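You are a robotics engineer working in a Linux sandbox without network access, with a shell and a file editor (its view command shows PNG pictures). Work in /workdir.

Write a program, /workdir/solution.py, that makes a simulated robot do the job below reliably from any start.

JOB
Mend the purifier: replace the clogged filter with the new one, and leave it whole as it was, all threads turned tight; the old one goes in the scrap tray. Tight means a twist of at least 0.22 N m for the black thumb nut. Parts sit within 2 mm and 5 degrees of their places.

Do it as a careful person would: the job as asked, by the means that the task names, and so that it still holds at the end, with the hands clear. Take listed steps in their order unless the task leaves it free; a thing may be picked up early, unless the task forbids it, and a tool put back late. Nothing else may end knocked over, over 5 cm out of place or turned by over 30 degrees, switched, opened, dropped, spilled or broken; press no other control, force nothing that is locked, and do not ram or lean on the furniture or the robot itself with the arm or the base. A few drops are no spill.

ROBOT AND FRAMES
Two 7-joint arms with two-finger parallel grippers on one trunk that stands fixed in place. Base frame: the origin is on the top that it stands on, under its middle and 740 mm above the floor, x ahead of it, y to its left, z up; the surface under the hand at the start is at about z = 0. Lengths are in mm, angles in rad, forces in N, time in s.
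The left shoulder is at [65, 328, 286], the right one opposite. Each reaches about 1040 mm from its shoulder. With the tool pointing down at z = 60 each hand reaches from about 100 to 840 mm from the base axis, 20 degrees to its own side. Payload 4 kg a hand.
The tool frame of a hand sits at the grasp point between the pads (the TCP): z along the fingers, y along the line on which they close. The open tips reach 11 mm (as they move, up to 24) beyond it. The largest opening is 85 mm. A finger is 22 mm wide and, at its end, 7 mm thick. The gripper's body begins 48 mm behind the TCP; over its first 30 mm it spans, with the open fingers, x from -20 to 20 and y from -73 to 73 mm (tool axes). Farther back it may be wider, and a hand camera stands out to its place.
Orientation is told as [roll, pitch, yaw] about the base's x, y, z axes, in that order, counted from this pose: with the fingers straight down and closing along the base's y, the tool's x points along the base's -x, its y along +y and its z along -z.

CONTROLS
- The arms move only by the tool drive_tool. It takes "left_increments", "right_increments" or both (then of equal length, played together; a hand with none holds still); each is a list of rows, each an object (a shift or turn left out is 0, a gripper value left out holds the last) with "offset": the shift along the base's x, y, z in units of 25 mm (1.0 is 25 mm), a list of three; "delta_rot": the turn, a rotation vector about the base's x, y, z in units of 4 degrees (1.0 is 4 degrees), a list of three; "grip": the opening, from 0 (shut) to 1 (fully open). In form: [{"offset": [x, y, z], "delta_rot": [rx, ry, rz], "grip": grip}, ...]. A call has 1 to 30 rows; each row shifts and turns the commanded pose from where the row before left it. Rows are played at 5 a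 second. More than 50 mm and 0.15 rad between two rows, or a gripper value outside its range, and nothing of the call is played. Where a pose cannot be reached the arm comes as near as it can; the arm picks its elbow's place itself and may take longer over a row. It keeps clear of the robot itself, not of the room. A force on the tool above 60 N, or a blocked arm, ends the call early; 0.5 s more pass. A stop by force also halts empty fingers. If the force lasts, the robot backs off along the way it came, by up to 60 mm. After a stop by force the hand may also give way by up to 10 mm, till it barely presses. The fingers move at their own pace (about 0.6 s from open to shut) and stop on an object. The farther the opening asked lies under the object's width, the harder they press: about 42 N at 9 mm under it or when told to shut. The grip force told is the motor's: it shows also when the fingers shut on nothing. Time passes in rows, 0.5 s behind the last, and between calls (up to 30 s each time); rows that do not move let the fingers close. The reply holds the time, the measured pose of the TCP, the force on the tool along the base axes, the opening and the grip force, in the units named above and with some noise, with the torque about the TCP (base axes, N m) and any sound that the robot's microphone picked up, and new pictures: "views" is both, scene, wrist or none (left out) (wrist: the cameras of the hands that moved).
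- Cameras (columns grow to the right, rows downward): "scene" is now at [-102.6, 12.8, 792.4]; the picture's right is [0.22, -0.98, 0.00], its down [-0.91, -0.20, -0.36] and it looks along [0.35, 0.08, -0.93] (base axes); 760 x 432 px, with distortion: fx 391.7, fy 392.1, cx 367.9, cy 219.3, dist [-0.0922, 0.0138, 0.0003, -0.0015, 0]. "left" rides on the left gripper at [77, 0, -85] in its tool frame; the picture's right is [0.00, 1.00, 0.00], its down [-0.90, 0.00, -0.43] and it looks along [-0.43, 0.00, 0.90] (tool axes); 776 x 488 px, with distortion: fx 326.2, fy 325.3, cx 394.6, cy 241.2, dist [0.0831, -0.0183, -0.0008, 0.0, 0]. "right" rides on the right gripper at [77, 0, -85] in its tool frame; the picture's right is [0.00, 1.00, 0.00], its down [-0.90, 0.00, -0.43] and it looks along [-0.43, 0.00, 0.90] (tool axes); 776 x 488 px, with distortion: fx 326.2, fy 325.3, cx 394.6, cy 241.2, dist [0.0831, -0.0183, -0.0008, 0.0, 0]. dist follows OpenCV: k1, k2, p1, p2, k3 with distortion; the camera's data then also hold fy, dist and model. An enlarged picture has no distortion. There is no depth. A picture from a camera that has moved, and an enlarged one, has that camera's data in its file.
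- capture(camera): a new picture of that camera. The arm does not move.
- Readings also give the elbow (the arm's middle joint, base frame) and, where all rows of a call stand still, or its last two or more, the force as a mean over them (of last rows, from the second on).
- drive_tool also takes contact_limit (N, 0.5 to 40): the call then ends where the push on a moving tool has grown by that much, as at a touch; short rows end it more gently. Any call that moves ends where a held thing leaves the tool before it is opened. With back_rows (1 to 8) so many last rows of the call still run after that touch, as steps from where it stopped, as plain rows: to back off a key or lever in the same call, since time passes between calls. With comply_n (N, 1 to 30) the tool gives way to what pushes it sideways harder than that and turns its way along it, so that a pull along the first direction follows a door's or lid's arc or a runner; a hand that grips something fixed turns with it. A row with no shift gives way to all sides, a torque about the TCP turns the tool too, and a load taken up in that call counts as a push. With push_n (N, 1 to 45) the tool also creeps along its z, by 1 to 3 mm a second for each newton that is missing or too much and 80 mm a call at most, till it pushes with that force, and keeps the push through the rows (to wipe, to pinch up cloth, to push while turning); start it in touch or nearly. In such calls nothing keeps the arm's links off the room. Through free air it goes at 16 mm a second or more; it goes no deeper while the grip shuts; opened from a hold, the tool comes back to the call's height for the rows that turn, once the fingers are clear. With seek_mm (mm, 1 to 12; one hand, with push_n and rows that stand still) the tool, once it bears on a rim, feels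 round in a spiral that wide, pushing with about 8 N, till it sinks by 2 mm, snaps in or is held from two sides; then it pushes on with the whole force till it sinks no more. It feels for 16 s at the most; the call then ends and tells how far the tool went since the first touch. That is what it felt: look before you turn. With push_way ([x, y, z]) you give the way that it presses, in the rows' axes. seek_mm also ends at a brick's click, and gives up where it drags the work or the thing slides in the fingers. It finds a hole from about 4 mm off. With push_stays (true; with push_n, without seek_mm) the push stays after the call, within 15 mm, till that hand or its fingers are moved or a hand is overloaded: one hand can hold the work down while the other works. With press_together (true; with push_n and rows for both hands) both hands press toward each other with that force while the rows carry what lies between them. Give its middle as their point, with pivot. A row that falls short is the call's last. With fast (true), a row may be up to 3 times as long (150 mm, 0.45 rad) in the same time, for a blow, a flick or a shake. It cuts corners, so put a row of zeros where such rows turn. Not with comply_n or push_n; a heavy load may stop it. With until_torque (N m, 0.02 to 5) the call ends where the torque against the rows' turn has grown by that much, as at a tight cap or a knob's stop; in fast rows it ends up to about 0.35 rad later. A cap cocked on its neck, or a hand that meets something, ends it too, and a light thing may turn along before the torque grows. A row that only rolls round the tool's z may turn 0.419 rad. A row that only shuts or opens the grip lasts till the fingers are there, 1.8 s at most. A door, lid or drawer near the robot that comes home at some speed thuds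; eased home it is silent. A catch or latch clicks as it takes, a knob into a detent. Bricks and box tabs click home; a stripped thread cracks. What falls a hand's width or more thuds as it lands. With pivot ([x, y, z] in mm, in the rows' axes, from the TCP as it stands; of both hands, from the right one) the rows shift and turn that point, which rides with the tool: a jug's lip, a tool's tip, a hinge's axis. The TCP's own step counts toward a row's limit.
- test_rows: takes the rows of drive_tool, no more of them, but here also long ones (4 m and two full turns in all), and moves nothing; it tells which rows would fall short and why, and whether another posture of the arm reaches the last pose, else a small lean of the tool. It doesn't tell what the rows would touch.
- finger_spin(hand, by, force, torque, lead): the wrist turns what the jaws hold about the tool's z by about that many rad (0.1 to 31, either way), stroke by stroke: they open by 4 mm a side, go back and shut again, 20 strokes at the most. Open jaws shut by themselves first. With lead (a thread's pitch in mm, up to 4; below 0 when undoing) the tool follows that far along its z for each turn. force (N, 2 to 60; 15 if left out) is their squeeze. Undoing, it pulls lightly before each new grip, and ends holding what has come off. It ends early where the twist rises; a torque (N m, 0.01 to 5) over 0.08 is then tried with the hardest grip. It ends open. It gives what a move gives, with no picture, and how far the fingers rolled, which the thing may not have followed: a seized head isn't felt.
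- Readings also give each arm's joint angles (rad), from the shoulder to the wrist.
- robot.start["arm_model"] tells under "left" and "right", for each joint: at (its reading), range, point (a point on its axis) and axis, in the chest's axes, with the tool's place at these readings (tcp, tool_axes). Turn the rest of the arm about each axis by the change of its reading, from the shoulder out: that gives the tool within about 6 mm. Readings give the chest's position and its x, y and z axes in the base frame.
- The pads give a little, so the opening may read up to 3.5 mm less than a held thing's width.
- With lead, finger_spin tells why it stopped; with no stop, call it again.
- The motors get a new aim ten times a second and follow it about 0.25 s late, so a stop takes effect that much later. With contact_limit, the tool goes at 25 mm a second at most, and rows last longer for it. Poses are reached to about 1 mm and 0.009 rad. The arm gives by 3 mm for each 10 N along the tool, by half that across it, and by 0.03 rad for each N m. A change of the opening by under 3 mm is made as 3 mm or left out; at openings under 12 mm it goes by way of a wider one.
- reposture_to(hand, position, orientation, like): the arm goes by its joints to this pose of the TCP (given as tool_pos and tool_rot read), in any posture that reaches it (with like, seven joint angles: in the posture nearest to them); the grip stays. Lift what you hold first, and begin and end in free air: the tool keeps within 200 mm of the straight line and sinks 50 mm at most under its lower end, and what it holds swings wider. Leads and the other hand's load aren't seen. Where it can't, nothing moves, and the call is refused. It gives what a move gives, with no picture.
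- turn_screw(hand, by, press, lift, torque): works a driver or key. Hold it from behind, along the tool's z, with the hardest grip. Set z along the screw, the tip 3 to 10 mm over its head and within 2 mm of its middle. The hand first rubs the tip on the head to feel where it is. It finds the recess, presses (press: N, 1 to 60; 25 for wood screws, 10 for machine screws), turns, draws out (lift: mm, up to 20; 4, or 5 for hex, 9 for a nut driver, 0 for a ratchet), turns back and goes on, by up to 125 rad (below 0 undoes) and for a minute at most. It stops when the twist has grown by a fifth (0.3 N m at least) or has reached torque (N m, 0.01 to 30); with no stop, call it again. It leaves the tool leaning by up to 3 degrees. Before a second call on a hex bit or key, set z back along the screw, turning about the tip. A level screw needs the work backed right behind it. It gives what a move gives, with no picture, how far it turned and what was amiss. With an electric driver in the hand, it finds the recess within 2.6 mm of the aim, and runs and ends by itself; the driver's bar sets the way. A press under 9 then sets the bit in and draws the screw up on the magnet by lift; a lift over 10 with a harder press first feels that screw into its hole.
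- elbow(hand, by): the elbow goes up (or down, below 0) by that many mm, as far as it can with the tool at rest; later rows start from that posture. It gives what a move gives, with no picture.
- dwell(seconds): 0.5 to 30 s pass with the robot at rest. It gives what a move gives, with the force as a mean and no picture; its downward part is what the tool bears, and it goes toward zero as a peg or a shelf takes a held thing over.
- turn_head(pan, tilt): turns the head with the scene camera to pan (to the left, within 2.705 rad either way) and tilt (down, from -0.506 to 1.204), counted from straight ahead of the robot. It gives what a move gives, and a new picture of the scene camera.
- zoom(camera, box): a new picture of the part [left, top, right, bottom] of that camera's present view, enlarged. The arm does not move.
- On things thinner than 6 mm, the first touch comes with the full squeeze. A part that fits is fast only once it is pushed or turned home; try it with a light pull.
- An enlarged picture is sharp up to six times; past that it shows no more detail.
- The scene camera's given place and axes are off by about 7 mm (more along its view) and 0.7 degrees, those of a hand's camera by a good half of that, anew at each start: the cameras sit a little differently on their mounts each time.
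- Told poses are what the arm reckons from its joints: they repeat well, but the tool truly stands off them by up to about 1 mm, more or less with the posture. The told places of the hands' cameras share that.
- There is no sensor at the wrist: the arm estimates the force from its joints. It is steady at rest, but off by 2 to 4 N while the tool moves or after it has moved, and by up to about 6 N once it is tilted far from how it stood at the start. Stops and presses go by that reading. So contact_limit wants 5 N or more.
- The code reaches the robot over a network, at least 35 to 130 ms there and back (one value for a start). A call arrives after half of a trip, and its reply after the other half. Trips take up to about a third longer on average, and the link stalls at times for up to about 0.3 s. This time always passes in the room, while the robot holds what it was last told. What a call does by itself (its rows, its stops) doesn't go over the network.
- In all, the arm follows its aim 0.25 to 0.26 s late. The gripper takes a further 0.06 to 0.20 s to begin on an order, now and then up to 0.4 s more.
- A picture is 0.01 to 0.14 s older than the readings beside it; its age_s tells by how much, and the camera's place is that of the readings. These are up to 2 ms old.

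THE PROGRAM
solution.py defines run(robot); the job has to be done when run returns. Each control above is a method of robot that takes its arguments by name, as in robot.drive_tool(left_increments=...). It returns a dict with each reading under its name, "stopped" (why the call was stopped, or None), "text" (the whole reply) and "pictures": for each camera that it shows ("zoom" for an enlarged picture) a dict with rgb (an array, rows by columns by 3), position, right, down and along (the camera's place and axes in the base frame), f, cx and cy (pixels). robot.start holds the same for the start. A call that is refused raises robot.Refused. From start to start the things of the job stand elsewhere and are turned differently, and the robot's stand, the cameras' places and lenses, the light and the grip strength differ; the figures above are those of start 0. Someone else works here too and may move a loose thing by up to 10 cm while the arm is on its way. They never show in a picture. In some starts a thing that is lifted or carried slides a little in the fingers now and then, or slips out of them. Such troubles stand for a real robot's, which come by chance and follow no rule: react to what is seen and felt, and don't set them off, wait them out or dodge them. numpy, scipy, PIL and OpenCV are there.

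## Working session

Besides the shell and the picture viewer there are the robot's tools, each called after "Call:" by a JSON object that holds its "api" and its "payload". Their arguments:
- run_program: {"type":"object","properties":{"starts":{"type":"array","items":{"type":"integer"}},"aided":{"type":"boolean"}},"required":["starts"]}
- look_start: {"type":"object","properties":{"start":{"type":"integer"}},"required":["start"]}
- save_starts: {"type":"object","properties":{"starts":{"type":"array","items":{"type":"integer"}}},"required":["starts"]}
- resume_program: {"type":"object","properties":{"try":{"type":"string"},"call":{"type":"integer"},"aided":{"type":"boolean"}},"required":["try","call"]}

Start 0 reads:
time_s: 0.0
left_tool_pos: [411.8, 354.4, 302.9]
left_tool_rot: [0.002, 0.002, 0.0]
left_contact_force: [0.0, 0.0, 0.0]
left_moment: [0.0, 0.0, 0.0]
left_finger_gap: 85.1
left_grasp_force: 0.1
left_joint angles: [1.995, -0.675, 1.37, 1.768, 0.66, 1.543, 2.438]
left_elbow: [175.9, 560.9, 618.1]
right_tool_pos: [374.9, -31.0, 282.8]
right_tool_rot: [0.0, 0.0, 0.0]
right_contact_force: [0.0, 0.0, 0.0]
right_moment: [0.0, 0.0, 0.0]
right_finger_gap: 85.1
right_grasp_force: 0.0
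right_joint angles: [0.677, 0.328, -0.11, 1.543, 0.037, 1.272, 2.349]
right_elbow: [169.0, -250.1, 684.3]
chest position: [-0.1, -0.1, 285.8]
chest axes: [[1.0, 0.0004, 0.0], [-0.0004, 1.0, 0.0], [0.0, 0.0, 1.0]]
head pan, tilt: [0.22, 1.201]
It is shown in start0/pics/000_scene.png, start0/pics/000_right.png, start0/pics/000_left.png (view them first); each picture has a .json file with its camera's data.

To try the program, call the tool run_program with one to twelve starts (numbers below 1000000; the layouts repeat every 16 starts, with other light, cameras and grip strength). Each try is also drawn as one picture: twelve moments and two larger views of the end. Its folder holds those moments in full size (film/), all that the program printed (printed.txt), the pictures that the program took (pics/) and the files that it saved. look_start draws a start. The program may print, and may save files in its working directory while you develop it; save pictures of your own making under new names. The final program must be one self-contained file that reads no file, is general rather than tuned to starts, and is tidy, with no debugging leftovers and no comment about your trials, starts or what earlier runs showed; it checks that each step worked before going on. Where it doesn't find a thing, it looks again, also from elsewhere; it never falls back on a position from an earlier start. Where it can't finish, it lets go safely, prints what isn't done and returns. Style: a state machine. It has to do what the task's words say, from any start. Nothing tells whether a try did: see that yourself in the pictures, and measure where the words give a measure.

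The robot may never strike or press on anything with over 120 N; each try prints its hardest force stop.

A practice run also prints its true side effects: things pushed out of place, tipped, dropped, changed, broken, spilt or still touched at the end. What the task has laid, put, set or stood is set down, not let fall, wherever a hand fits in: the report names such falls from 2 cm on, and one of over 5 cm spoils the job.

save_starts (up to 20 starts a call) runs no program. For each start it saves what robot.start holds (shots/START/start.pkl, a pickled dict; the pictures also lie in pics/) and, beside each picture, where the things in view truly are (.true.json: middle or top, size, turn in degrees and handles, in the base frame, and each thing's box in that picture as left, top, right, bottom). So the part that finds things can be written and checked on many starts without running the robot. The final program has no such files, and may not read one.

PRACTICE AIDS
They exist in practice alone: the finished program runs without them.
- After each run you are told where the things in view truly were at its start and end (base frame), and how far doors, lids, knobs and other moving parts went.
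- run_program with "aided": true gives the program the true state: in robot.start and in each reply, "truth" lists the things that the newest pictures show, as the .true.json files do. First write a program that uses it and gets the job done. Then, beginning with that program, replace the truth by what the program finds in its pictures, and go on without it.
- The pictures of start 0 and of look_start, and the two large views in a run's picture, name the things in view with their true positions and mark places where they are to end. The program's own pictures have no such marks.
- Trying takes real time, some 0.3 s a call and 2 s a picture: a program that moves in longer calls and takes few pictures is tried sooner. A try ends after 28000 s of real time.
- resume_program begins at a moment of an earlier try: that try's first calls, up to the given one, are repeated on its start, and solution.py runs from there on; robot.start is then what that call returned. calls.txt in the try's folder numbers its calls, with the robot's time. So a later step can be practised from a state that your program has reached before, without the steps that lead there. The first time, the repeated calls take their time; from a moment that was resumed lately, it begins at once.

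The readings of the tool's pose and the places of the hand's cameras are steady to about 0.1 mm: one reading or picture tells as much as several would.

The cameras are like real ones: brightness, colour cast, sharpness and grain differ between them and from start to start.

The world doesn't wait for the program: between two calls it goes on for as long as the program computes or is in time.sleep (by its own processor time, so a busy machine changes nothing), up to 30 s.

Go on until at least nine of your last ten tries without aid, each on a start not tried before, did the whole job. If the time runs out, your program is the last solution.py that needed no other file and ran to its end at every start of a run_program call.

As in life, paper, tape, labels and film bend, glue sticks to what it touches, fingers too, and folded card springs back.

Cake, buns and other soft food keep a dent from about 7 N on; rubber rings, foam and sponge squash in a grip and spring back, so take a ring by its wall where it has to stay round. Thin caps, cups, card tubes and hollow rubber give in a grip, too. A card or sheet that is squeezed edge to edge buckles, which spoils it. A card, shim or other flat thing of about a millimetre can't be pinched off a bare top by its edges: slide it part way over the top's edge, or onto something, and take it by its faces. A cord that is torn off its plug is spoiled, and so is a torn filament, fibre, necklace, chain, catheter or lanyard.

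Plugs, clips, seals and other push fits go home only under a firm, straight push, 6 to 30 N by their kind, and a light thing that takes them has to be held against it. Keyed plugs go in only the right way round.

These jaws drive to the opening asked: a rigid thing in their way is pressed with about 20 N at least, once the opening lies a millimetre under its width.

```bash
cd /workdir; ls -laR . | head -50; cat start0/pics/*.json; nproc; free -g; python3 --version
```

```text
.:
total 16
drwxr-xr-x  4 agent agent 4096 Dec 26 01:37 .
drwxr-xr-x 22 root  root  4096 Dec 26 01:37 ..
drwxr-xr-x  2 agent agent 4096 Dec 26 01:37 pics
drwxr-xr-x  3 agent agent 4096 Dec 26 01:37 start0

./pics:
total 8
drwxr-xr-x 2 agent agent 4096 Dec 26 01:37 .
drwxr-xr-x 4 agent agent 4096 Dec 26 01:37 ..

./start0:
total 12
drwxr-xr-x 3 agent agent 4096 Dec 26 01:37 .
drwxr-xr-x 4 agent agent 4096 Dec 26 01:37 ..
drwxr-xr-x 2 agent agent 4096 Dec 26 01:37 pics

./start0/pics:
total 1356
drwxr-xr-x 2 agent agent   4096 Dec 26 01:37 .
drwxr-xr-x 3 agent agent   4096 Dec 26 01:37 ..
-rw-r--r-- 1 agent agent    269 Jan  1  1970 000_left.json
-rw-r--r-- 1 agent agent 411116 Jan  1  1970 000_left.png
-rw-r--r-- 1 agent agent    269 Jan  1  1970 000_right.json
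-rw-r--r-- 1 agent agent 474430 Jan  1  1970 000_right.png
-rw-r--r-- 1 agent agent    273 Jan  1  1970 000_scene.json
-rw-r--r-- 1 agent agent 475619 Jan  1  1970 000_scene.png
{"position": [335.6, 354.3, 387.6], "right": [-0.0003, 1.0, 0.0012], "down": [0.9024, -0.0003, 0.4309], "along": [0.4309, 0.0012, -0.9024], "f": 326.2, "cx": 394.6, "cy": 241.2, "fy": 325.3, "dist": [0.0831, -0.0183, -0.0008, 0.0, 0], "model": "radial", "age_s": 0.023}{"position": [298.3, -31.0, 367.6], "right": [-0.001, 1.0, -0.0007], "down": [0.9018, 0.0011, 0.4323], "along": [0.4323, -0.0003, -0.9018], "f": 326.2, "cx": 394.6, "cy": 241.2, "fy": 325.3, "dist": [0.0831, -0.0183, -0.0008, 0.0, 0], "model": "radial", "age_s": 0.022}{"position": [-102.6, 12.8, 792.4], "right": [0.2182, -0.9759, 0.0], "down": [-0.9096, -0.2033, -0.3624], "along": [0.3536, 0.0791, -0.932], "f": 391.7, "cx": 367.9, "cy": 219.3, "fy": 392.1, "dist": [-0.0922, 0.0138, 0.0003, -0.0015, 0], "model": "radial", "age_s": 0.044}2
               total        used        free      shared  buff/cache   available
Mem:               3           0           3           0           0           3
Swap:              0           0           0
Python 3.13.15
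```

View /workdir/start0/pics/000_scene.png

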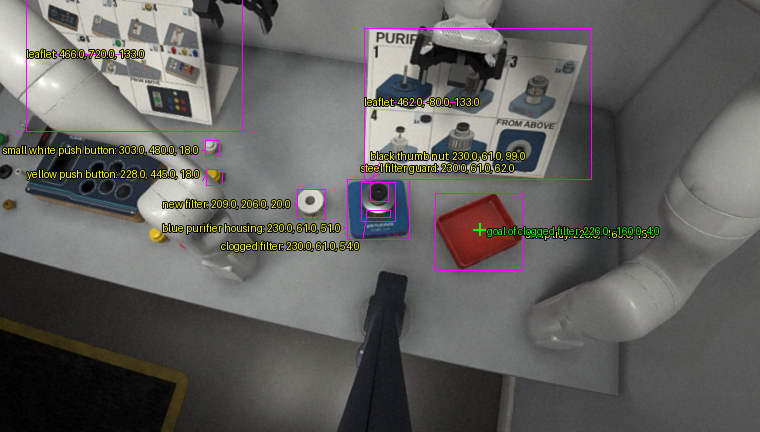

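View /workdir/start0/pics/000_right.png

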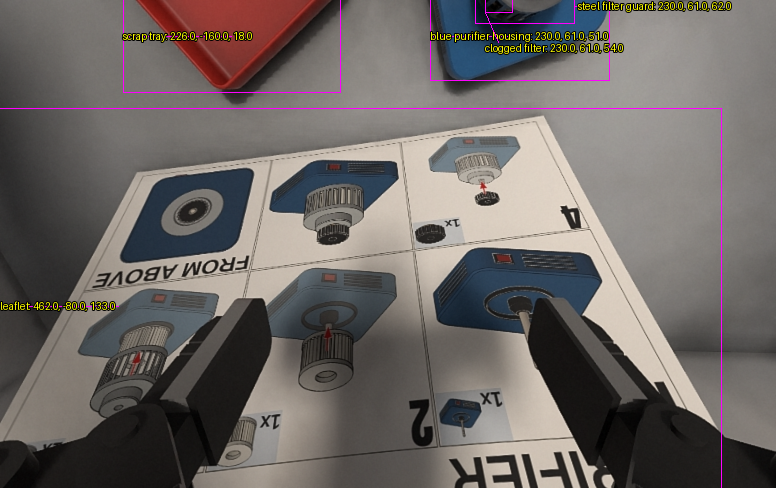

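View /workdir/start0/pics/000_left.png

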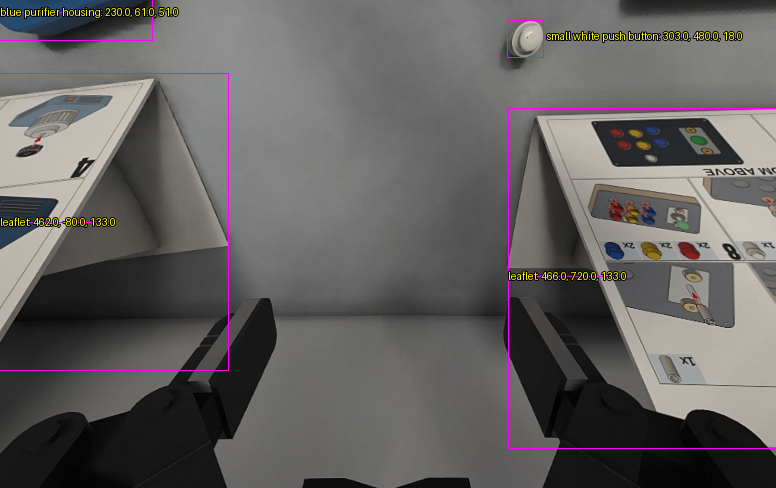

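Call:
{"api": "save_starts", "payload": {"starts": [0,1,2,3,4,5,6,7,8,9,10,11,12,13,14,15]}}

```text
shots/0: start.pkl, pics/000_scene.true.json, pics/000_right.true.json, pics/000_left.true.json
shots/1: start.pkl, pics/000_scene.true.json, pics/000_right.true.json, pics/000_left.true.json
shots/2: start.pkl, pics/000_scene.true.json, pics/000_right.true.json, pics/000_left.true.json
shots/3: start.pkl, pics/000_scene.true.json, pics/000_right.true.json, pics/000_left.true.json
shots/4: start.pkl, pics/000_scene.true.json, pics/000_right.true.json, pics/000_left.true.json
shots/5: start.pkl, pics/000_scene.true.json, pics/000_right.true.json, pics/000_left.true.json
shots/6: start.pkl, pics/000_scene.true.json, pics/000_right.true.json, pics/000_left.true.json
shots/7: start.pkl, pics/000_scene.true.json, pics/000_right.true.json, pics/000_left.true.json
shots/8: start.pkl, pics/000_scene.true.json, pics/000_right.true.json, pics/000_left.true.json
shots/9: start.pkl, pics/000_scene.true.json, pics/000_right.true.json, pics/000_left.true.json
shots/10: start.pkl, pics/000_scene.true.json, pics/000_right.true.json, pics/000_left.true.json
shots/11: start.pkl, pics/000_scene.true.json, pics/000_right.true.json, pics/000_left.true.json
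shots/12: start.pkl, pics/000_scene.true.json, pics/000_right.true.json, pics/000_left.true.json
shots/13: start.pkl, pics/000_scene.true.json, pics/000_right.true.json, pics/000_left.true.json
shots/14: start.pkl, pics/000_scene.true.json, pics/000_right.true.json, pics/000_left.true.json
shots/15: start.pkl, pics/000_scene.true.json, pics/000_right.true.json, pics/000_left.true.json
```

```bash
cd /workdir; ls -R shots/0; cat shots/0/pics/000_scene.true.json; echo; python3 -c "
import pickle
s=pickle.load(open('shots/0/start.pkl','rb'))
for k,v in s.items():
    if k=='pictures':
        for c,p in v.items(): print(c,{a:(b if a!='rgb' else b.shape) for a,b in p.items()})
    else: print(k,':',v)
"
```

```text
shots/0:
pics
start.pkl

shots/0/pics:
000_left.json
000_left.png
000_left.true.json
000_right.json
000_right.png
000_right.true.json
000_scene.json
000_scene.png
000_scene.true.json
{"time_s": 0.0, "things": [{"name": "blue purifier housing", "centre": [230.0, 61.0, 51.0], "size": [126.0, 126.0, 102.0], "yaw": -73.0, "tilt": 0, "foot_top_z": [0.0, 102.0], "box": [347, 179, 409, 239]}, {"name": "new filter", "centre": [209.0, 206.0, 20.0], "size": [56.0, 56.0, 40.0], "yaw": 58.0, "tilt": 0, "foot_top_z": [0.0, 40.0], "box": [297, 189, 325, 219]}, {"name": "steel filter guard", "centre": [230.0, 61.0, 62.0], "size": [70.0, 70.0, 56.0], "yaw": -73.0, "tilt": 0, "foot_top_z": [34.0, 90.0], "box": [361, 182, 395, 221]}, {"name": "black thumb nut", "centre": [230.0, 61.0, 99.0], "size": [36.0, 36.0, 18.0], "yaw": -73.0, "tilt": 0, "foot_top_z": [90.0, 108.0], "box": [370, 182, 388, 201]}, {"name": "clogged filter", "centre": [230.0, 61.0, 54.0], "size": [56.0, 56.0, 40.0], "yaw": -73.0, "tilt": 0, "foot_top_z": [34.0, 74.0], "box": [366, 210, 390, 217]}, {"name": "scrap",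 "top": [226.0, -160.0, 4.0], "size": [144.0, 114.0], "yaw": -54.0}, {"name": "leaflet", "centre": [462.0, -80.0, 133.0], "size": [420.0, 193.0, 265.0], "yaw": -82.0, "tilt": 0, "foot_top_z": [0.0, 265.0], "box": [364, 28, 591, 179]}, {"name": "small white push button", "centre": [303.0, 480.0, 18.0], "size": [28.0, 28.0, 36.0], "yaw": -90.0, "tilt": 0, "foot_top_z": [0.0, 36.0], "box": [205, 140, 219, 155]}, {"name": "scrap tray", "centre": [226.0, -160.0, 18.0], "size": [150.0, 120.0, 35.0], "yaw": -54.0, "tilt": 0, "foot_top_z": [0.0, 35.0], "box": [435, 193, 522, 270]}, {"name": "yellow push button", "centre": [228.0, 445.0, 18.0], "size": [34.0, 34.0, 36.0], "yaw": -90.0, "tilt": 0, "foot_top_z": [0.0, 36.0], "box": [206, 169, 222, 185]}, {"name": "leaflet", "centre": [466.0, 720.0, 133.0], "size": [420.0, 193.0, 265.0], "yaw": -90.0, "tilt": 0, "foot_top_z": [0.0, 265.0], "box": [26, -27, 242, 131]}]}
stopped : None
text : time_s: 0.0
left_tool_pos: [411.8, 354.4, 302.9]
left_tool_rot: [0.002, 0.002, 0.0]
left_contact_force: [0.0, 0.0, 0.0]
left_moment: [0.0, 0.0, 0.0]
left_finger_gap: 85.1
left_grasp_force: 0.1
left_joint angles: [1.995, -0.675, 1.37, 1.768, 0.66, 1.543, 2.438]
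left_elbow: [175.9, 560.9, 618.1]
right_tool_pos: [374.9, -31.0, 282.8]
right_tool_rot: [0.0, 0.0, 0.0]
right_contact_force: [0.0, 0.0, 0.0]
right_moment: [0.0, 0.0, 0.0]
right_finger_gap: 85.1
right_grasp_force: 0.0
right_joint angles: [0.677, 0.328, -0.11, 1.543, 0.037, 1.272, 2.349]
right_elbow: [169.0, -250.1, 684.3]
chest position: [-0.1, -0.1, 285.8]
chest axes: [[1.0, 0.0004, 0.0], [-0.0004, 1.0, 0.0], [0.0, 0.0, 1.0]]
head pan, tilt: [0.22, 1.201]
time_s : 0.0
left_tool_pos : [411.8, 354.4, 302.9]
left_tool_rot : [0.002, 0.002, 0.0]
left_contact_force : [0.0, 0.0, 0.0]
left_moment : [0.0, 0.0, 0.0]
left_finger_gap : 85.1
left_grasp_force : 0.1
left_joint angles : [1.995, -0.675, 1.37, 1.768, 0.66, 1.543, 2.438]
left_elbow : [175.9, 560.9, 618.1]
right_tool_pos : [374.9, -31.0, 282.8]
right_tool_rot : [0.0, 0.0, 0.0]
right_contact_force : [0.0, 0.0, 0.0]
right_moment : [0.0, 0.0, 0.0]
right_finger_gap : 85.1
right_grasp_force : 0.0
right_joint angles : [0.677, 0.328, -0.11, 1.543, 0.037, 1.272, 2.349]
right_elbow : [169.0, -250.1, 684.3]
chest position : [-0.1, -0.1, 285.8]
chest axes : [[1.0, 0.0004, 0.0], [-0.0004, 1.0, 0.0], [0.0, 0.0, 1.0]]
head pan, tilt : [0.22, 1.201]
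scene {'position': array([-102.6,   12.8,  792.4]), 'right': array([ 0.2182, -0.9759,  0.    ]), 'down': array([-0.9096, -0.2033, -0.3624]), 'along': array([ 0.3536,  0.0791, -0.932 ]), 'f': 391.7, 'cx': 367.9, 'cy': 219.3, 'fy': 392.1, 'dist': array([-0.0922,  0.0138,  0.0003, -0.0015,  0.    ]), 'model': 'radial', 'age_s': 0.044, 'rgb': (432, 760, 3)}
right {'position': array([298.3, -31. , 367.6]), 'right': array([-1.e-03,  1.e+00, -7.e-04]), 'down': array([0.9018, 0.0011, 0.4323]), 'along': array([ 4.323e-01, -3.000e-04, -9.018e-01]), 'f': 326.2, 'cx': 394.6, 'cy': 241.2, 'fy': 325.3, 'dist': array([ 0.0831, -0.0183, -0.0008,  0.    ,  0.    ]), 'model': 'radial', 'age_s': 0.022, 'rgb': (488, 776, 3)}
left {'position': array([335.6, 354.3, 387.6]), 'right': array([-3.0e-04,  1.0e+00,  1.2e-03]), 'down': array([ 9.024e-01, -3.000e-04,  4.309e-01]), 'along': array([ 0.4309,  0.0012, -0.9024]), 'f': 326.2, 'cx': 394.6, 'cy': 241.2, 'fy': 325.3, 'dist': array([ 0.0831, -0.0183, -0.0008,  0.    ,  0.    ]), 'model': 'radial', 'age_s': 0.023, 'rgb': (488, 776, 3)}
arm_model : {'left': {'at': [1.99561, -0.67509, 1.37078, 1.76767, 0.66008, 1.54217, 2.43892], 'range': [[-3.05433, 3.05433], [-2.19911, 2.19911], [-3.05433, 3.05433], [0.03491, 2.53073], [-3.05433, 3.05433], [-2.04204, 2.04204], [-3.05433, 3.05433]], 'point': [[60.0, 330.0, -128.3], [64.9, 327.8, 0.0], [124.9, 445.0, 164.3], [175.9, 560.8, 332.4], [331.7, 422.2, 329.9], [412.4, 353.6, 326.6], [412.0, 353.8, 159.1]], 'axis': [[0.0, 0.0, -1.0], [0.9111, -0.4122, 0.0], [0.2576, 0.5694, 0.7806], [0.4964, 0.6152, -0.6125], [0.7626, -0.6462, -0.031], [0.6465, 0.7629, 0.0005], [-0.0015, 0.0019, -1.0]], 'slides': [False, False, False, False, False, False, False], 'tcp': [411.8, 354.1, 17.1], 'tool_axes': [[-1.0, 0.0003,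 0.0015], [0.0003, 1.0, 0.0019], [-0.0015, 0.0019, -1.0]]}, 'right': {'at': [0.67632, 0.3283, -0.11048, 1.54287, 0.03735, 1.27269, 2.34974], 'range': [[-3.05433, 3.05433], [-2.19911, 2.19911], [-3.05433, 3.05433], [0.03491, 2.53073], [-3.05433, 3.05433], [-2.04204, 2.04204], [-3.05433, 3.05433]], 'point': [[60.0, -330.0, -128.3], [63.4, -334.2, 0.0], [120.2, -296.7, 199.2], [168.7, -249.7, 398.6], [304.1, -103.4, 337.5], [375.1, -31.2, 306.4], [375.0, -31.1, 138.9]], 'axis': [[0.0, 0.0, 1.0], [-0.626, 0.7798, 0.0], [-0.2514, -0.2018, -0.9466], [-0.7036, 0.7097, 0.0356], [-0.6714, -0.6803, 0.2939], [-0.7118, 0.7024, -0.0001], [0.0, 0.0002, 1.0]], 'slides': [False, False, False, False, False, False, False], 'tcp': [375.0, -31.2, -3.1], 'tool_axes': [[-1.0, -0.0002, 0.0], [-0.0002, 1.0, -0.0002], [0.0, -0.0002, -1.0]]}}
```

```bash
cd /workdir; cat > mont.py <<'E'
import pickle,numpy as np,cv2,sys
for g in range(4):
    ims=[]
    for i in range(4*g,4*g+4):
        s=pickle.load(open(f'shots/{i}/start.pkl','rb'))
        im=s['pictures']['scene']['rgb'][:,:,::-1].copy()
        cv2.putText(im,str(i),(10,30),0,1,(0,255,0),2)
        ims.append(im)
    cv2.imwrite(f'pics/m{g}.png',np.vstack([np.hstack(ims[:2]),np.hstack(ims[2:])]))
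E
python3 mont.py
```

```text
(no output)
```

View /workdir/pics/m0.png

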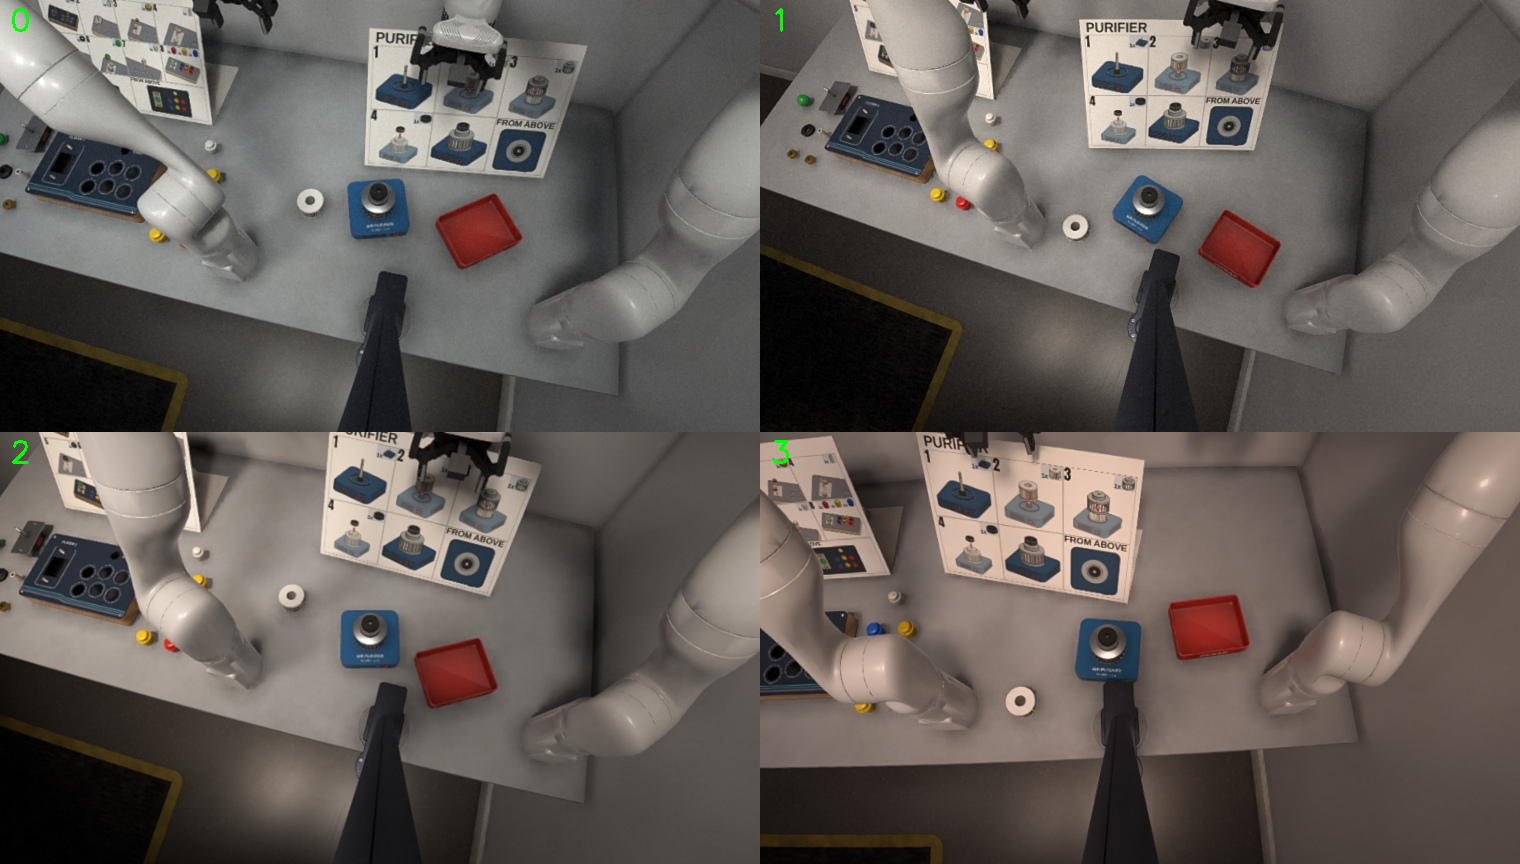

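View /workdir/pics/m1.png

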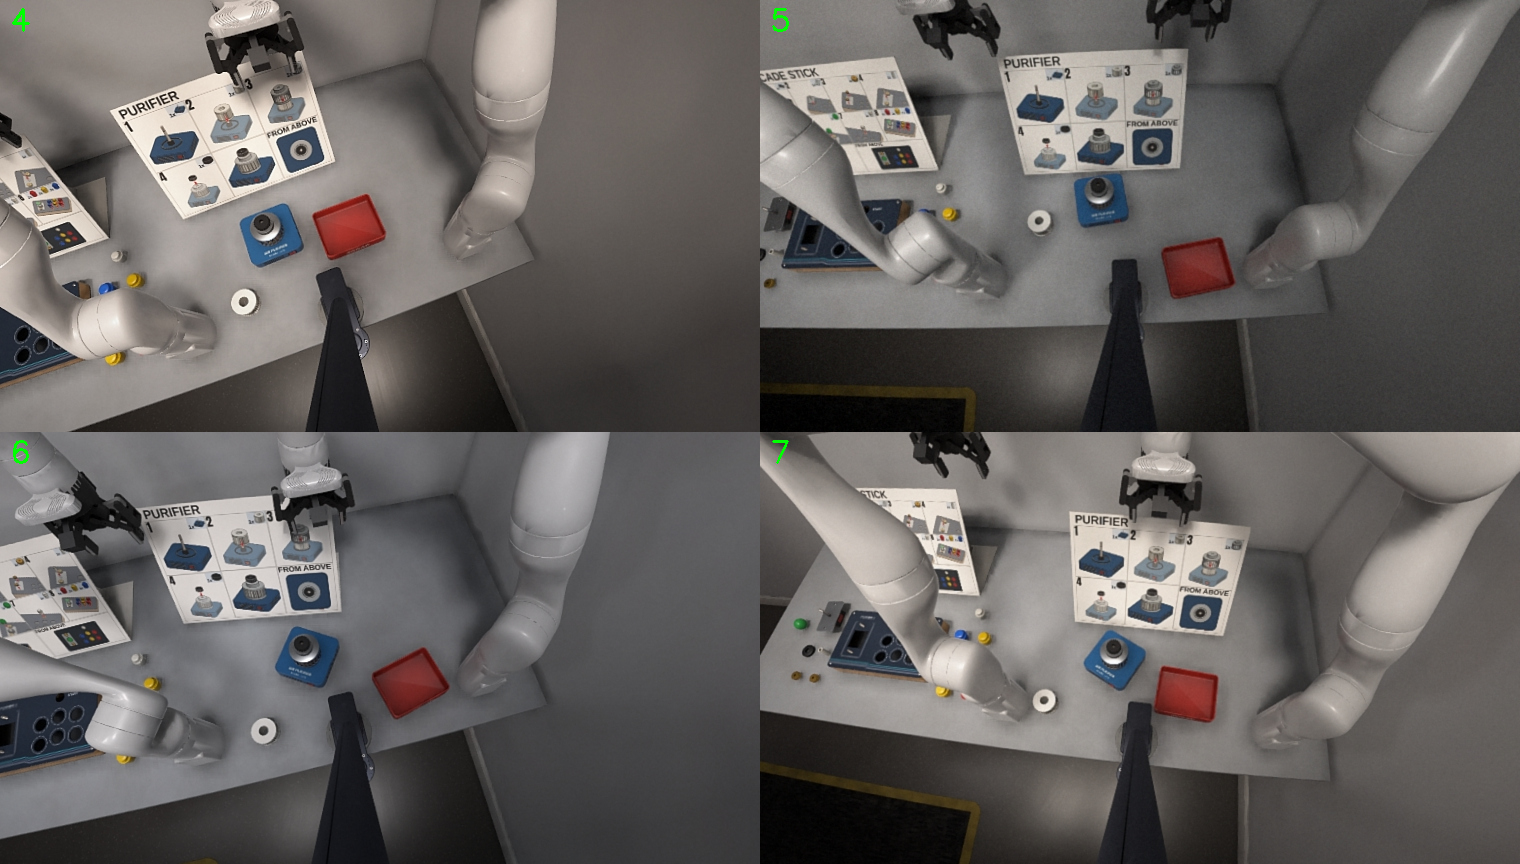

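View /workdir/pics/m2.png

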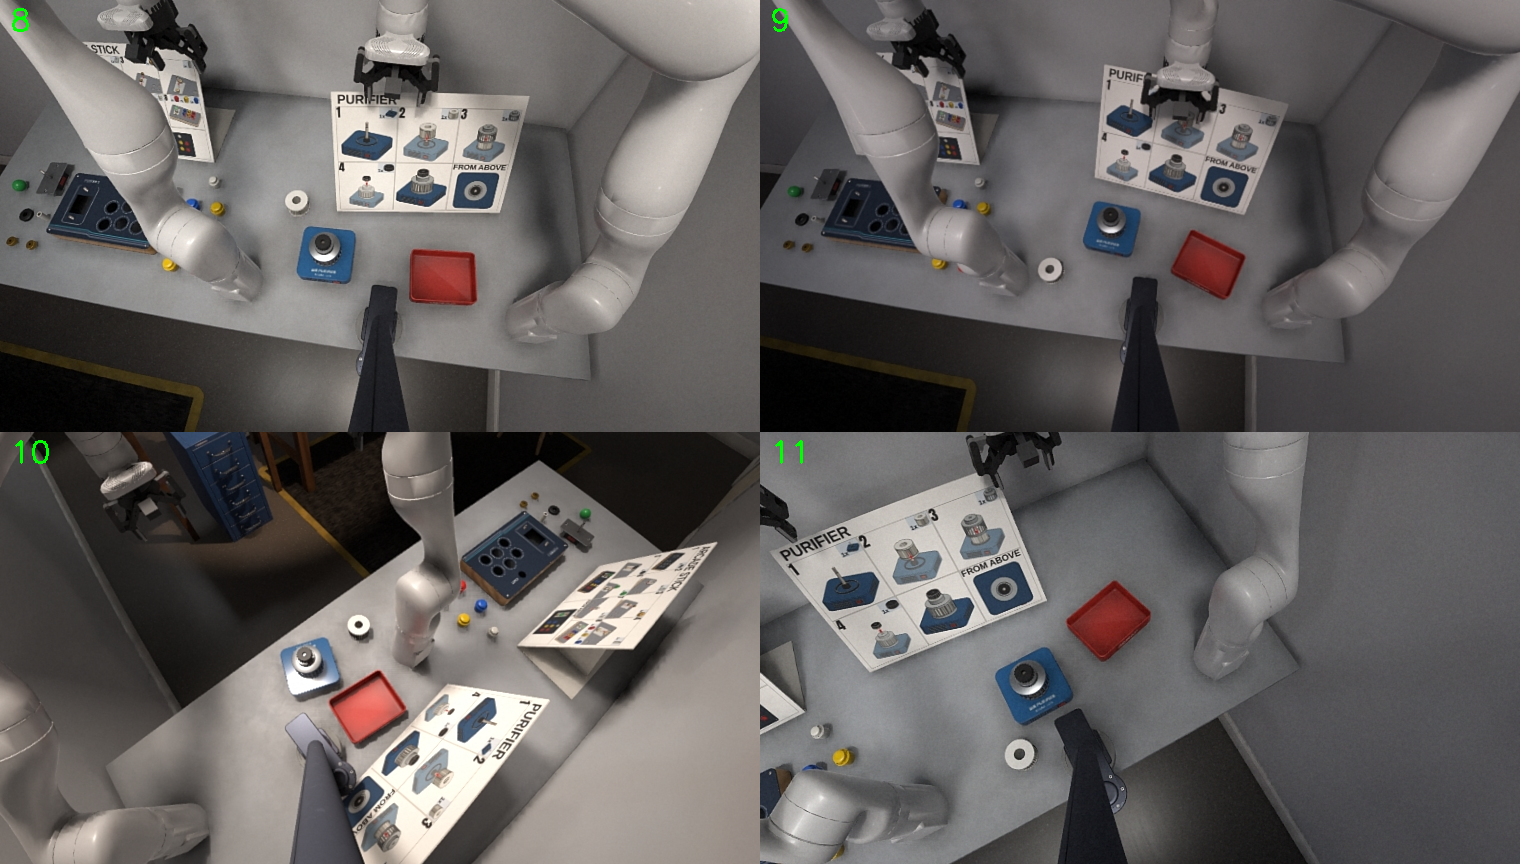

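View /workdir/pics/m3.png

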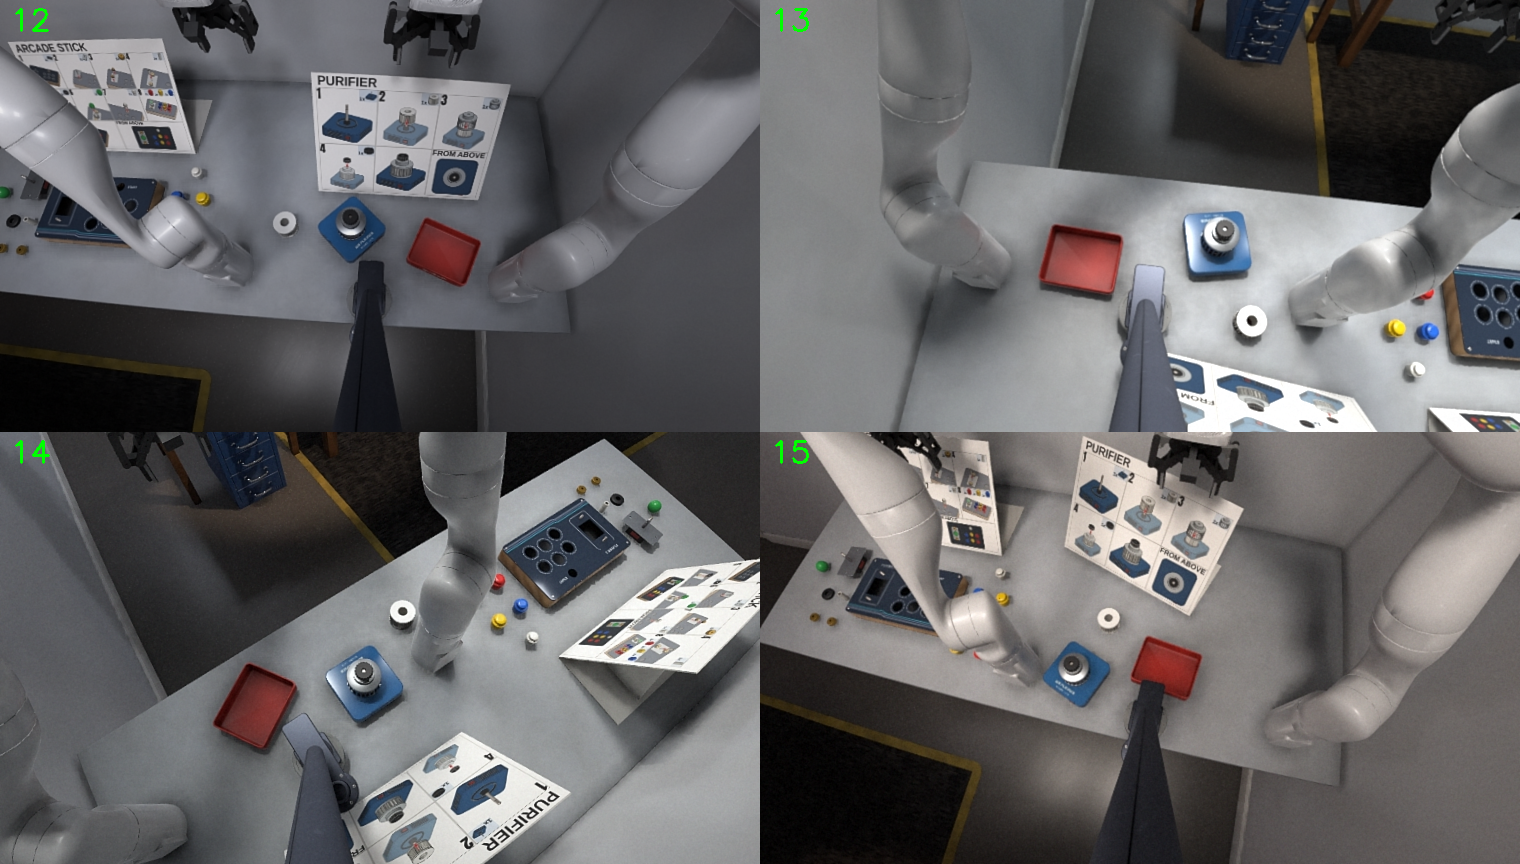

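```bash
cd /workdir; python3 -c "
import json,pickle
for i in range(16):
    s=pickle.load(open(f'shots/{i}/start.pkl','rb'))
    print('---',i,'L',s['left_tool_pos'],s['left_tool_rot'],'R',s['right_tool_pos'],s['right_tool_rot'],s['head pan, tilt'],s['chest position'])
    seen=set()
    for c in ['scene','left','right']:
        for t in json.load(open(f'shots/{i}/pics/000_{c}.true.json'))['things']:
            k=(t['name'],tuple(t.get('centre',t.get('top'))))
            if k in seen: continue
            seen.add(k)
            if any(w in t['name'] for w in ['purif','filter','nut','scrap tray','leaflet']):
                print('   ',t['name'],t.get('centre'),t['size'],t['yaw'],t.get('foot_top_z'))
"
```

```text
--- 0 L [411.8, 354.4, 302.9] [0.002, 0.002, 0.0] R [374.9, -31.0, 282.8] [0.0, 0.0, 0.0] [0.22, 1.201] [-0.1, -0.1, 285.8]
    blue purifier housing [230.0, 61.0, 51.0] [126.0, 126.0, 102.0] -73.0 [0.0, 102.0]
    new filter [209.0, 206.0, 20.0] [56.0, 56.0, 40.0] 58.0 [0.0, 40.0]
    steel filter guard [230.0, 61.0, 62.0] [70.0, 70.0, 56.0] -73.0 [34.0, 90.0]
    black thumb nut [230.0, 61.0, 99.0] [36.0, 36.0, 18.0] -73.0 [90.0, 108.0]
    clogged filter [230.0, 61.0, 54.0] [56.0, 56.0, 40.0] -73.0 [34.0, 74.0]
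    leaflet [462.0, -80.0, 133.0] [420.0, 193.0, 265.0] -82.0 [0.0, 265.0]
    scrap tray [226.0, -160.0, 18.0] [150.0, 120.0, 35.0] -54.0 [0.0, 35.0]
    leaflet [466.0, 720.0, 133.0] [420.0, 193.0, 265.0] -90.0 [0.0, 265.0]
--- 1 L [424.3, 461.6, 273.0] [0.0, 0.0, 0.0] R [375.8, 6.1, 342.9] [0.002, 0.0, 0.0] [0.295, 1.229] [-0.0, -0.1, 285.8]
    blue purifier housing [182.0, 70.0, 51.0] [126.0, 126.0, 102.0] -107.0 [0.0, 102.0]
    new filter [86.0, 211.0, 20.0] [56.0, 56.0, 40.0] -39.0 [0.0, 40.0]
    steel filter guard [182.0, 70.0, 62.0] [70.0, 70.0, 56.0] -107.0 [34.0, 90.0]
    black thumb nut [182.0, 70.0, 99.0] [36.0, 36.0, 18.0] -107.0 [90.0, 108.0]
    clogged filter [182.0, 70.0, 54.0] [56.0, 56.0, 40.0] -107.0 [34.0, 74.0]
    leaflet [453.0, 84.0, 133.0] [420.0, 193.0, 265.0] -74.0 [0.0, 265.0]
    leaflet [466.0, 770.0, 133.0] [420.0, 193.0, 265.0] -90.0 [0.0, 265.0]
    scrap tray [151.0, -155.0, 18.0] [150.0, 120.0, 35.0] -107.0 [0.0, 35.0]
--- 2 L [479.8, 403.6, 368.9] [0.0, 0.0, 0.0] R [376.2, -15.1, 315.2] [0.002, -0.002, 0.0] [0.239, 1.225] [-0.1, -0.0, 285.9]
    blue purifier housing [184.0, 72.0, 51.0] [126.0, 126.0, 102.0] -76.0 [0.0, 102.0]
    new filter [235.0, 265.0, 20.0] [56.0, 56.0, 40.0] -33.0 [0.0, 40.0]
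    steel filter guard [184.0, 72.0, 62.0] [70.0, 70.0, 56.0] -76.0 [34.0, 90.0]
    black thumb nut [184.0, 72.0, 99.0] [36.0, 36.0, 18.0] -76.0 [90.0, 108.0]
    clogged filter [184.0, 72.0, 54.0] [56.0, 56.0, 40.0] -76.0 [34.0, 74.0]
    leaflet [467.0, 30.0, 133.0] [420.0, 193.0, 265.0] -92.0 [0.0, 265.0]
    scrap tray [152.0, -122.0, 18.0] [150.0, 120.0, 35.0] -62.0 [0.0, 35.0]
--- 3 L [425.3, 174.9, 298.0] [0.0, 0.0, 0.0] R [495.6, -223.6, 277.4] [0.0, 0.0, 0.0] [-0.054, 1.251] [-0.0, -0.0, 285.8]
    blue purifier housing [160.0, 16.0, 51.0] [126.0, 126.0, 102.0] -97.0 [0.0, 102.0]
    new filter [59.0, 190.0, 20.0] [56.0, 56.0, 40.0] 125.0 [0.0, 40.0]
    steel filter guard [160.0, 16.0, 62.0] [70.0, 70.0, 56.0] -97.0 [34.0, 90.0]
    black thumb nut [160.0, 16.0, 99.0] [36.0, 36.0, 18.0] -97.0 [90.0, 108.0]
    leaflet [413.0, 155.0, 133.0] [420.0, 193.0, 265.0] -103.0 [0.0, 265.0]
    scrap tray [203.0, -193.0, 18.0] [150.0, 120.0, 35.0] -84.0 [0.0, 35.0]
--- 4 L [457.6, 528.4, 308.8] [0.0, 0.0, 0.0] R [375.5, -11.6, 357.1] [0.0, 0.0, 0.0] [-0.354, 1.201] [-0.1, 0.1, 285.7]
    blue purifier housing [226.0, 103.0, 51.0] [126.0, 126.0, 102.0] -87.0 [0.0, 102.0]
    new filter [87.0, 199.0, 20.0] [56.0, 56.0, 40.0] -90.0 [0.0, 40.0]
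    steel filter guard [226.0, 103.0, 62.0] [70.0, 70.0, 56.0] -87.0 [34.0, 90.0]
    black thumb nut [226.0, 103.0, 99.0] [36.0, 36.0, 18.0] -87.0 [90.0, 108.0]
    clogged filter [226.0, 103.0, 54.0] [56.0, 56.0, 40.0] -87.0 [34.0, 74.0]
    leaflet [467.0, 720.0, 133.0] [420.0, 193.0, 265.0] -90.0 [0.0, 265.0]
    leaflet [460.0, 107.0, 133.0] [420.0, 193.0, 265.0] -87.0 [0.0, 265.0]
    scrap tray [181.0, -81.0, 18.0] [150.0, 120.0, 35.0] -88.0 [0.0, 35.0]
--- 5 L [457.0, 294.1, 315.3] [0.0, 0.0, -0.001] R [440.6, -130.1, 345.4] [0.0, 0.002, 0.0] [-0.024, 1.199] [0.2, -0.0, 285.8]
    blue purifier housing [252.0, 55.0, 51.0] [126.0, 126.0, 102.0] -82.0 [0.0, 102.0]
    new filter [193.0, 205.0, 20.0] [56.0, 56.0, 40.0] 17.0 [0.0, 40.0]
    steel filter guard [252.0, 55.0, 62.0] [70.0, 70.0, 56.0] -82.0 [34.0, 90.0]
    black thumb nut [252.0, 55.0, 99.0] [36.0, 36.0, 18.0] -82.0 [90.0, 108.0]
    clogged filter [252.0, 55.0, 54.0] [56.0, 56.0, 40.0] -82.0 [34.0, 74.0]
    leaflet [440.0, 53.0, 133.0] [420.0, 193.0, 265.0] -90.0 [0.0, 265.0]
--- 6 L [413.7, 352.3, 298.7] [0.002, -0.002, 0.0] R [374.5, -34.2, 276.0] [0.0, -0.003, 0.0] [-0.237, 1.201] [-0.1, 0.0, 285.8]
    blue purifier housing [206.0, 57.0, 51.0] [126.0, 126.0, 102.0] -122.0 [0.0, 102.0]
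    new filter [49.0, 184.0, 20.0] [56.0, 56.0, 40.0] 122.0 [0.0, 40.0]
    steel filter guard [206.0, 57.0, 62.0] [70.0, 70.0, 56.0] -122.0 [34.0, 90.0]
    black thumb nut [206.0, 57.0, 99.0] [36.0, 36.0, 18.0] -122.0 [90.0, 108.0]
    clogged filter [206.0, 57.0, 54.0] [56.0, 56.0, 40.0] -122.0 [34.0, 74.0]
    leaflet [444.0, 141.0, 133.0] [420.0, 193.0, 265.0] -100.0 [0.0, 265.0]
    scrap tray [82.0, -166.0, 18.0] [150.0, 120.0, 35.0] -76.0 [0.0, 35.0]
    leaflet [467.0, 720.0, 133.0] [420.0, 193.0, 265.0] -90.0 [0.0, 265.0]
--- 7 L [463.5, 422.5, 362.8] [0.0, 0.0, 0.002] R [376.4, -0.1, 349.2] [0.0, 0.0, 0.0] [0.099, 1.162] [-0.0, -0.1, 285.9]
    blue purifier housing [203.0, 77.0, 51.0] [126.0, 126.0, 102.0] -117.0 [0.0, 102.0]
    new filter [70.0, 236.0, 20.0] [56.0, 56.0, 40.0] 166.0 [0.0, 40.0]
    steel filter guard [203.0, 77.0, 62.0] [70.0, 70.0, 56.0] -117.0 [34.0, 90.0]
    black thumb nut [203.0, 77.0, 99.0] [36.0, 36.0, 18.0] -117.0 [90.0, 108.0]
    leaflet [408.0, -4.0, 133.0] [420.0, 193.0, 265.0] -90.0 [0.0, 265.0]
    leaflet [467.0, 720.0, 133.0] [420.0, 193.0, 265.0] -90.0 [0.0, 265.0]
    scrap tray [129.0, -114.0, 18.0] [150.0, 120.0, 35.0] -95.0 [0.0, 35.0]
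--- 8 L [409.0, 475.0, 313.9] [-0.002, -0.002, 0.002] R [374.6, 29.3, 320.0] [-0.002, 0.0, 0.004] [0.145, 1.134] [-0.0, -0.1, 285.7]
    blue purifier housing [149.0, 144.0, 51.0] [126.0, 126.0, 102.0] -88.0 [0.0, 102.0]
    new filter [271.0, 244.0, 20.0] [56.0, 56.0, 40.0] 75.0 [0.0, 40.0]
    steel filter guard [149.0, 144.0, 62.0] [70.0, 70.0, 56.0] -88.0 [34.0, 90.0]
    black thumb nut [149.0, 144.0, 99.0] [36.0, 36.0, 18.0] -88.0 [90.0, 108.0]
    leaflet [396.0, -51.0, 133.0] [420.0, 193.0, 265.0] -82.0 [0.0, 265.0]
    leaflet [466.0, 720.0, 133.0] [420.0, 193.0, 265.0] -90.0 [0.0, 265.0]
    scrap tray [134.0, -131.0, 18.0] [150.0, 120.0, 35.0] -86.0 [0.0, 35.0]
--- 9 L [443.6, 510.5, 279.4] [0.0, 0.002, 0.0] R [375.1, -26.8, 269.7] [0.0, 0.0, 0.0] [0.12, 1.15] [0.0, -0.2, 285.8]
    blue purifier housing [212.0, 95.0, 51.0] [126.0, 126.0, 102.0] -96.0 [0.0, 102.0]
    new filter [83.0, 226.0, 20.0] [56.0, 56.0, 40.0] 76.0 [0.0, 40.0]
    steel filter guard [212.0, 95.0, 62.0] [70.0, 70.0, 56.0] -96.0 [34.0, 90.0]
    black thumb nut [212.0, 95.0, 99.0] [36.0, 36.0, 18.0] -96.0 [90.0, 108.0]
    clogged filter [212.0, 95.0, 54.0] [56.0, 56.0, 40.0] -96.0 [34.0, 74.0]
    leaflet [426.0, -55.0, 133.0] [420.0, 193.0, 265.0] -99.0 [0.0, 265.0]
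    leaflet [466.0, 720.0, 133.0] [420.0, 193.0, 265.0] -90.0 [0.0, 265.0]
    scrap tray [146.0, -150.0, 18.0] [150.0, 120.0, 35.0] -112.0 [0.0, 35.0]
--- 10 L [543.1, -24.8, 278.4] [0.0, 0.0, 0.0] R [447.1, -535.6, 288.5] [0.0, 0.0, 0.0] [-0.703, 1.201] [-0.1, 0.1, 285.8]
    blue purifier housing [178.0, -104.0, 51.0] [126.0, 126.0, 102.0] 69.0 [0.0, 102.0]
    new filter [183.0, -265.0, 20.0] [56.0, 56.0, 40.0] 94.0 [0.0, 40.0]
    steel filter guard [178.0, -104.0, 62.0] [70.0, 70.0, 56.0] 69.0 [34.0, 90.0]
    black thumb nut [178.0, -104.0, 99.0] [36.0, 36.0, 18.0] 69.0 [90.0, 108.0]
--- 11 L [456.0, 295.0, 344.4] [-0.002, 0.0, 0.0] R [444.5, -120.4, 286.7] [0.0, -0.002, -0.001] [-0.504, 1.201] [0.1, 0.1, 285.7]
    blue purifier housing [181.0, 37.0, 51.0] [126.0, 126.0, 102.0] -88.0 [0.0, 102.0]
    new filter [63.0, 115.0, 20.0] [56.0, 56.0, 40.0] -10.0 [0.0, 40.0]
    steel filter guard [181.0, 37.0, 62.0] [70.0, 70.0, 56.0] -88.0 [34.0, 90.0]
    black thumb nut [181.0, 37.0, 99.0] [36.0, 36.0, 18.0] -88.0 [90.0, 108.0]
    clogged filter [181.0, 37.0, 54.0] [56.0, 56.0, 40.0] -88.0 [34.0, 74.0]
    leaflet [469.0, 135.0, 133.0] [420.0, 193.0, 265.0] -94.0 [0.0, 265.0]
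    scrap tray [239.0, -166.0, 18.0] [150.0, 120.0, 35.0] -74.0 [0.0, 35.0]
--- 12 L [443.3, 315.4, 313.3] [0.0, -0.002, 0.002] R [369.3, -71.9, 369.7] [0.002, -0.002, 0.0] [0.056, 1.204] [0.0, 0.1, 285.8]
    blue purifier housing [170.0, 53.0, 51.0] [126.0, 126.0, 102.0] -43.0 [0.0, 102.0]
    new filter [170.0, 216.0, 20.0] [56.0, 56.0, 40.0] 176.0 [0.0, 40.0]
    steel filter guard [170.0, 53.0, 62.0] [70.0, 70.0, 56.0] -43.0 [34.0, 90.0]
    black thumb nut [170.0, 53.0, 99.0] [36.0, 36.0, 18.0] -43.0 [90.0, 108.0]
    leaflet [372.0, -61.0, 133.0] [420.0, 193.0, 265.0] -90.0 [0.0, 265.0]
    scrap tray [126.0, -172.0, 18.0] [150.0, 120.0, 35.0] -112.0 [0.0, 35.0]
--- 13 L [459.4, -20.5, 370.6] [0.0, 0.0, 0.0] R [426.7, -459.6, 355.7] [-0.002, -0.002, 0.0] [0.127, 1.201] [-0.0, -0.0, 285.6]
    blue purifier housing [159.0, -130.0, 51.0] [126.0, 126.0, 102.0] 100.0 [0.0, 102.0]
    new filter [6.0, -201.0, 20.0] [56.0, 56.0, 40.0] -140.0 [0.0, 40.0]
    steel filter guard [159.0, -130.0, 62.0] [70.0, 70.0, 56.0] 100.0 [34.0, 90.0]
    black thumb nut [159.0, -130.0, 99.0] [36.0, 36.0, 18.0] 100.0 [90.0, 108.0]
    clogged filter [159.0, -130.0, 54.0] [56.0, 56.0, 40.0] 100.0 [34.0, 74.0]
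--- 14 L [454.5, -69.5, 371.0] [0.0, 0.0, 0.0] R [425.1, -460.8, 324.0] [0.0, 0.0, 0.0] [-0.613, 1.201] [-0.0, 0.0, 285.8]
    blue purifier housing [77.0, -160.0, 51.0] [126.0, 126.0, 102.0] 90.0 [0.0, 102.0]
    new filter [160.0, -322.0, 20.0] [56.0, 56.0, 40.0] -120.0 [0.0, 40.0]
    steel filter guard [77.0, -160.0, 62.0] [70.0, 70.0, 56.0] 90.0 [34.0, 90.0]
    black thumb nut [77.0, -160.0, 99.0] [36.0, 36.0, 18.0] 90.0 [90.0, 108.0]
--- 15 L [409.1, 631.6, 279.9] [0.0, 0.0, 0.0] R [375.4, 17.0, 354.7] [0.0, 0.002, 0.003] [0.229, 1.227] [0.1, 0.0, 285.9]
    blue purifier housing [72.0, 187.0, 51.0] [126.0, 126.0, 102.0] -111.0 [0.0, 102.0]
    new filter [228.0, 146.0, 20.0] [56.0, 56.0, 40.0] -20.0 [0.0, 40.0]
    steel filter guard [72.0, 187.0, 62.0] [70.0, 70.0, 56.0] -111.0 [34.0, 90.0]
    black thumb nut [72.0, 187.0, 99.0] [36.0, 36.0, 18.0] -111.0 [90.0, 108.0]
    leaflet [466.0, 720.0, 133.0] [420.0, 193.0, 265.0] -90.0 [0.0, 265.0]
    leaflet [461.0, 107.0, 133.0] [420.0, 193.0, 265.0] -110.0 [0.0, 265.0]
    scrap tray [137.0, -24.0, 18.0] [150.0, 120.0, 35.0] 82.0 [0.0, 35.0]
```

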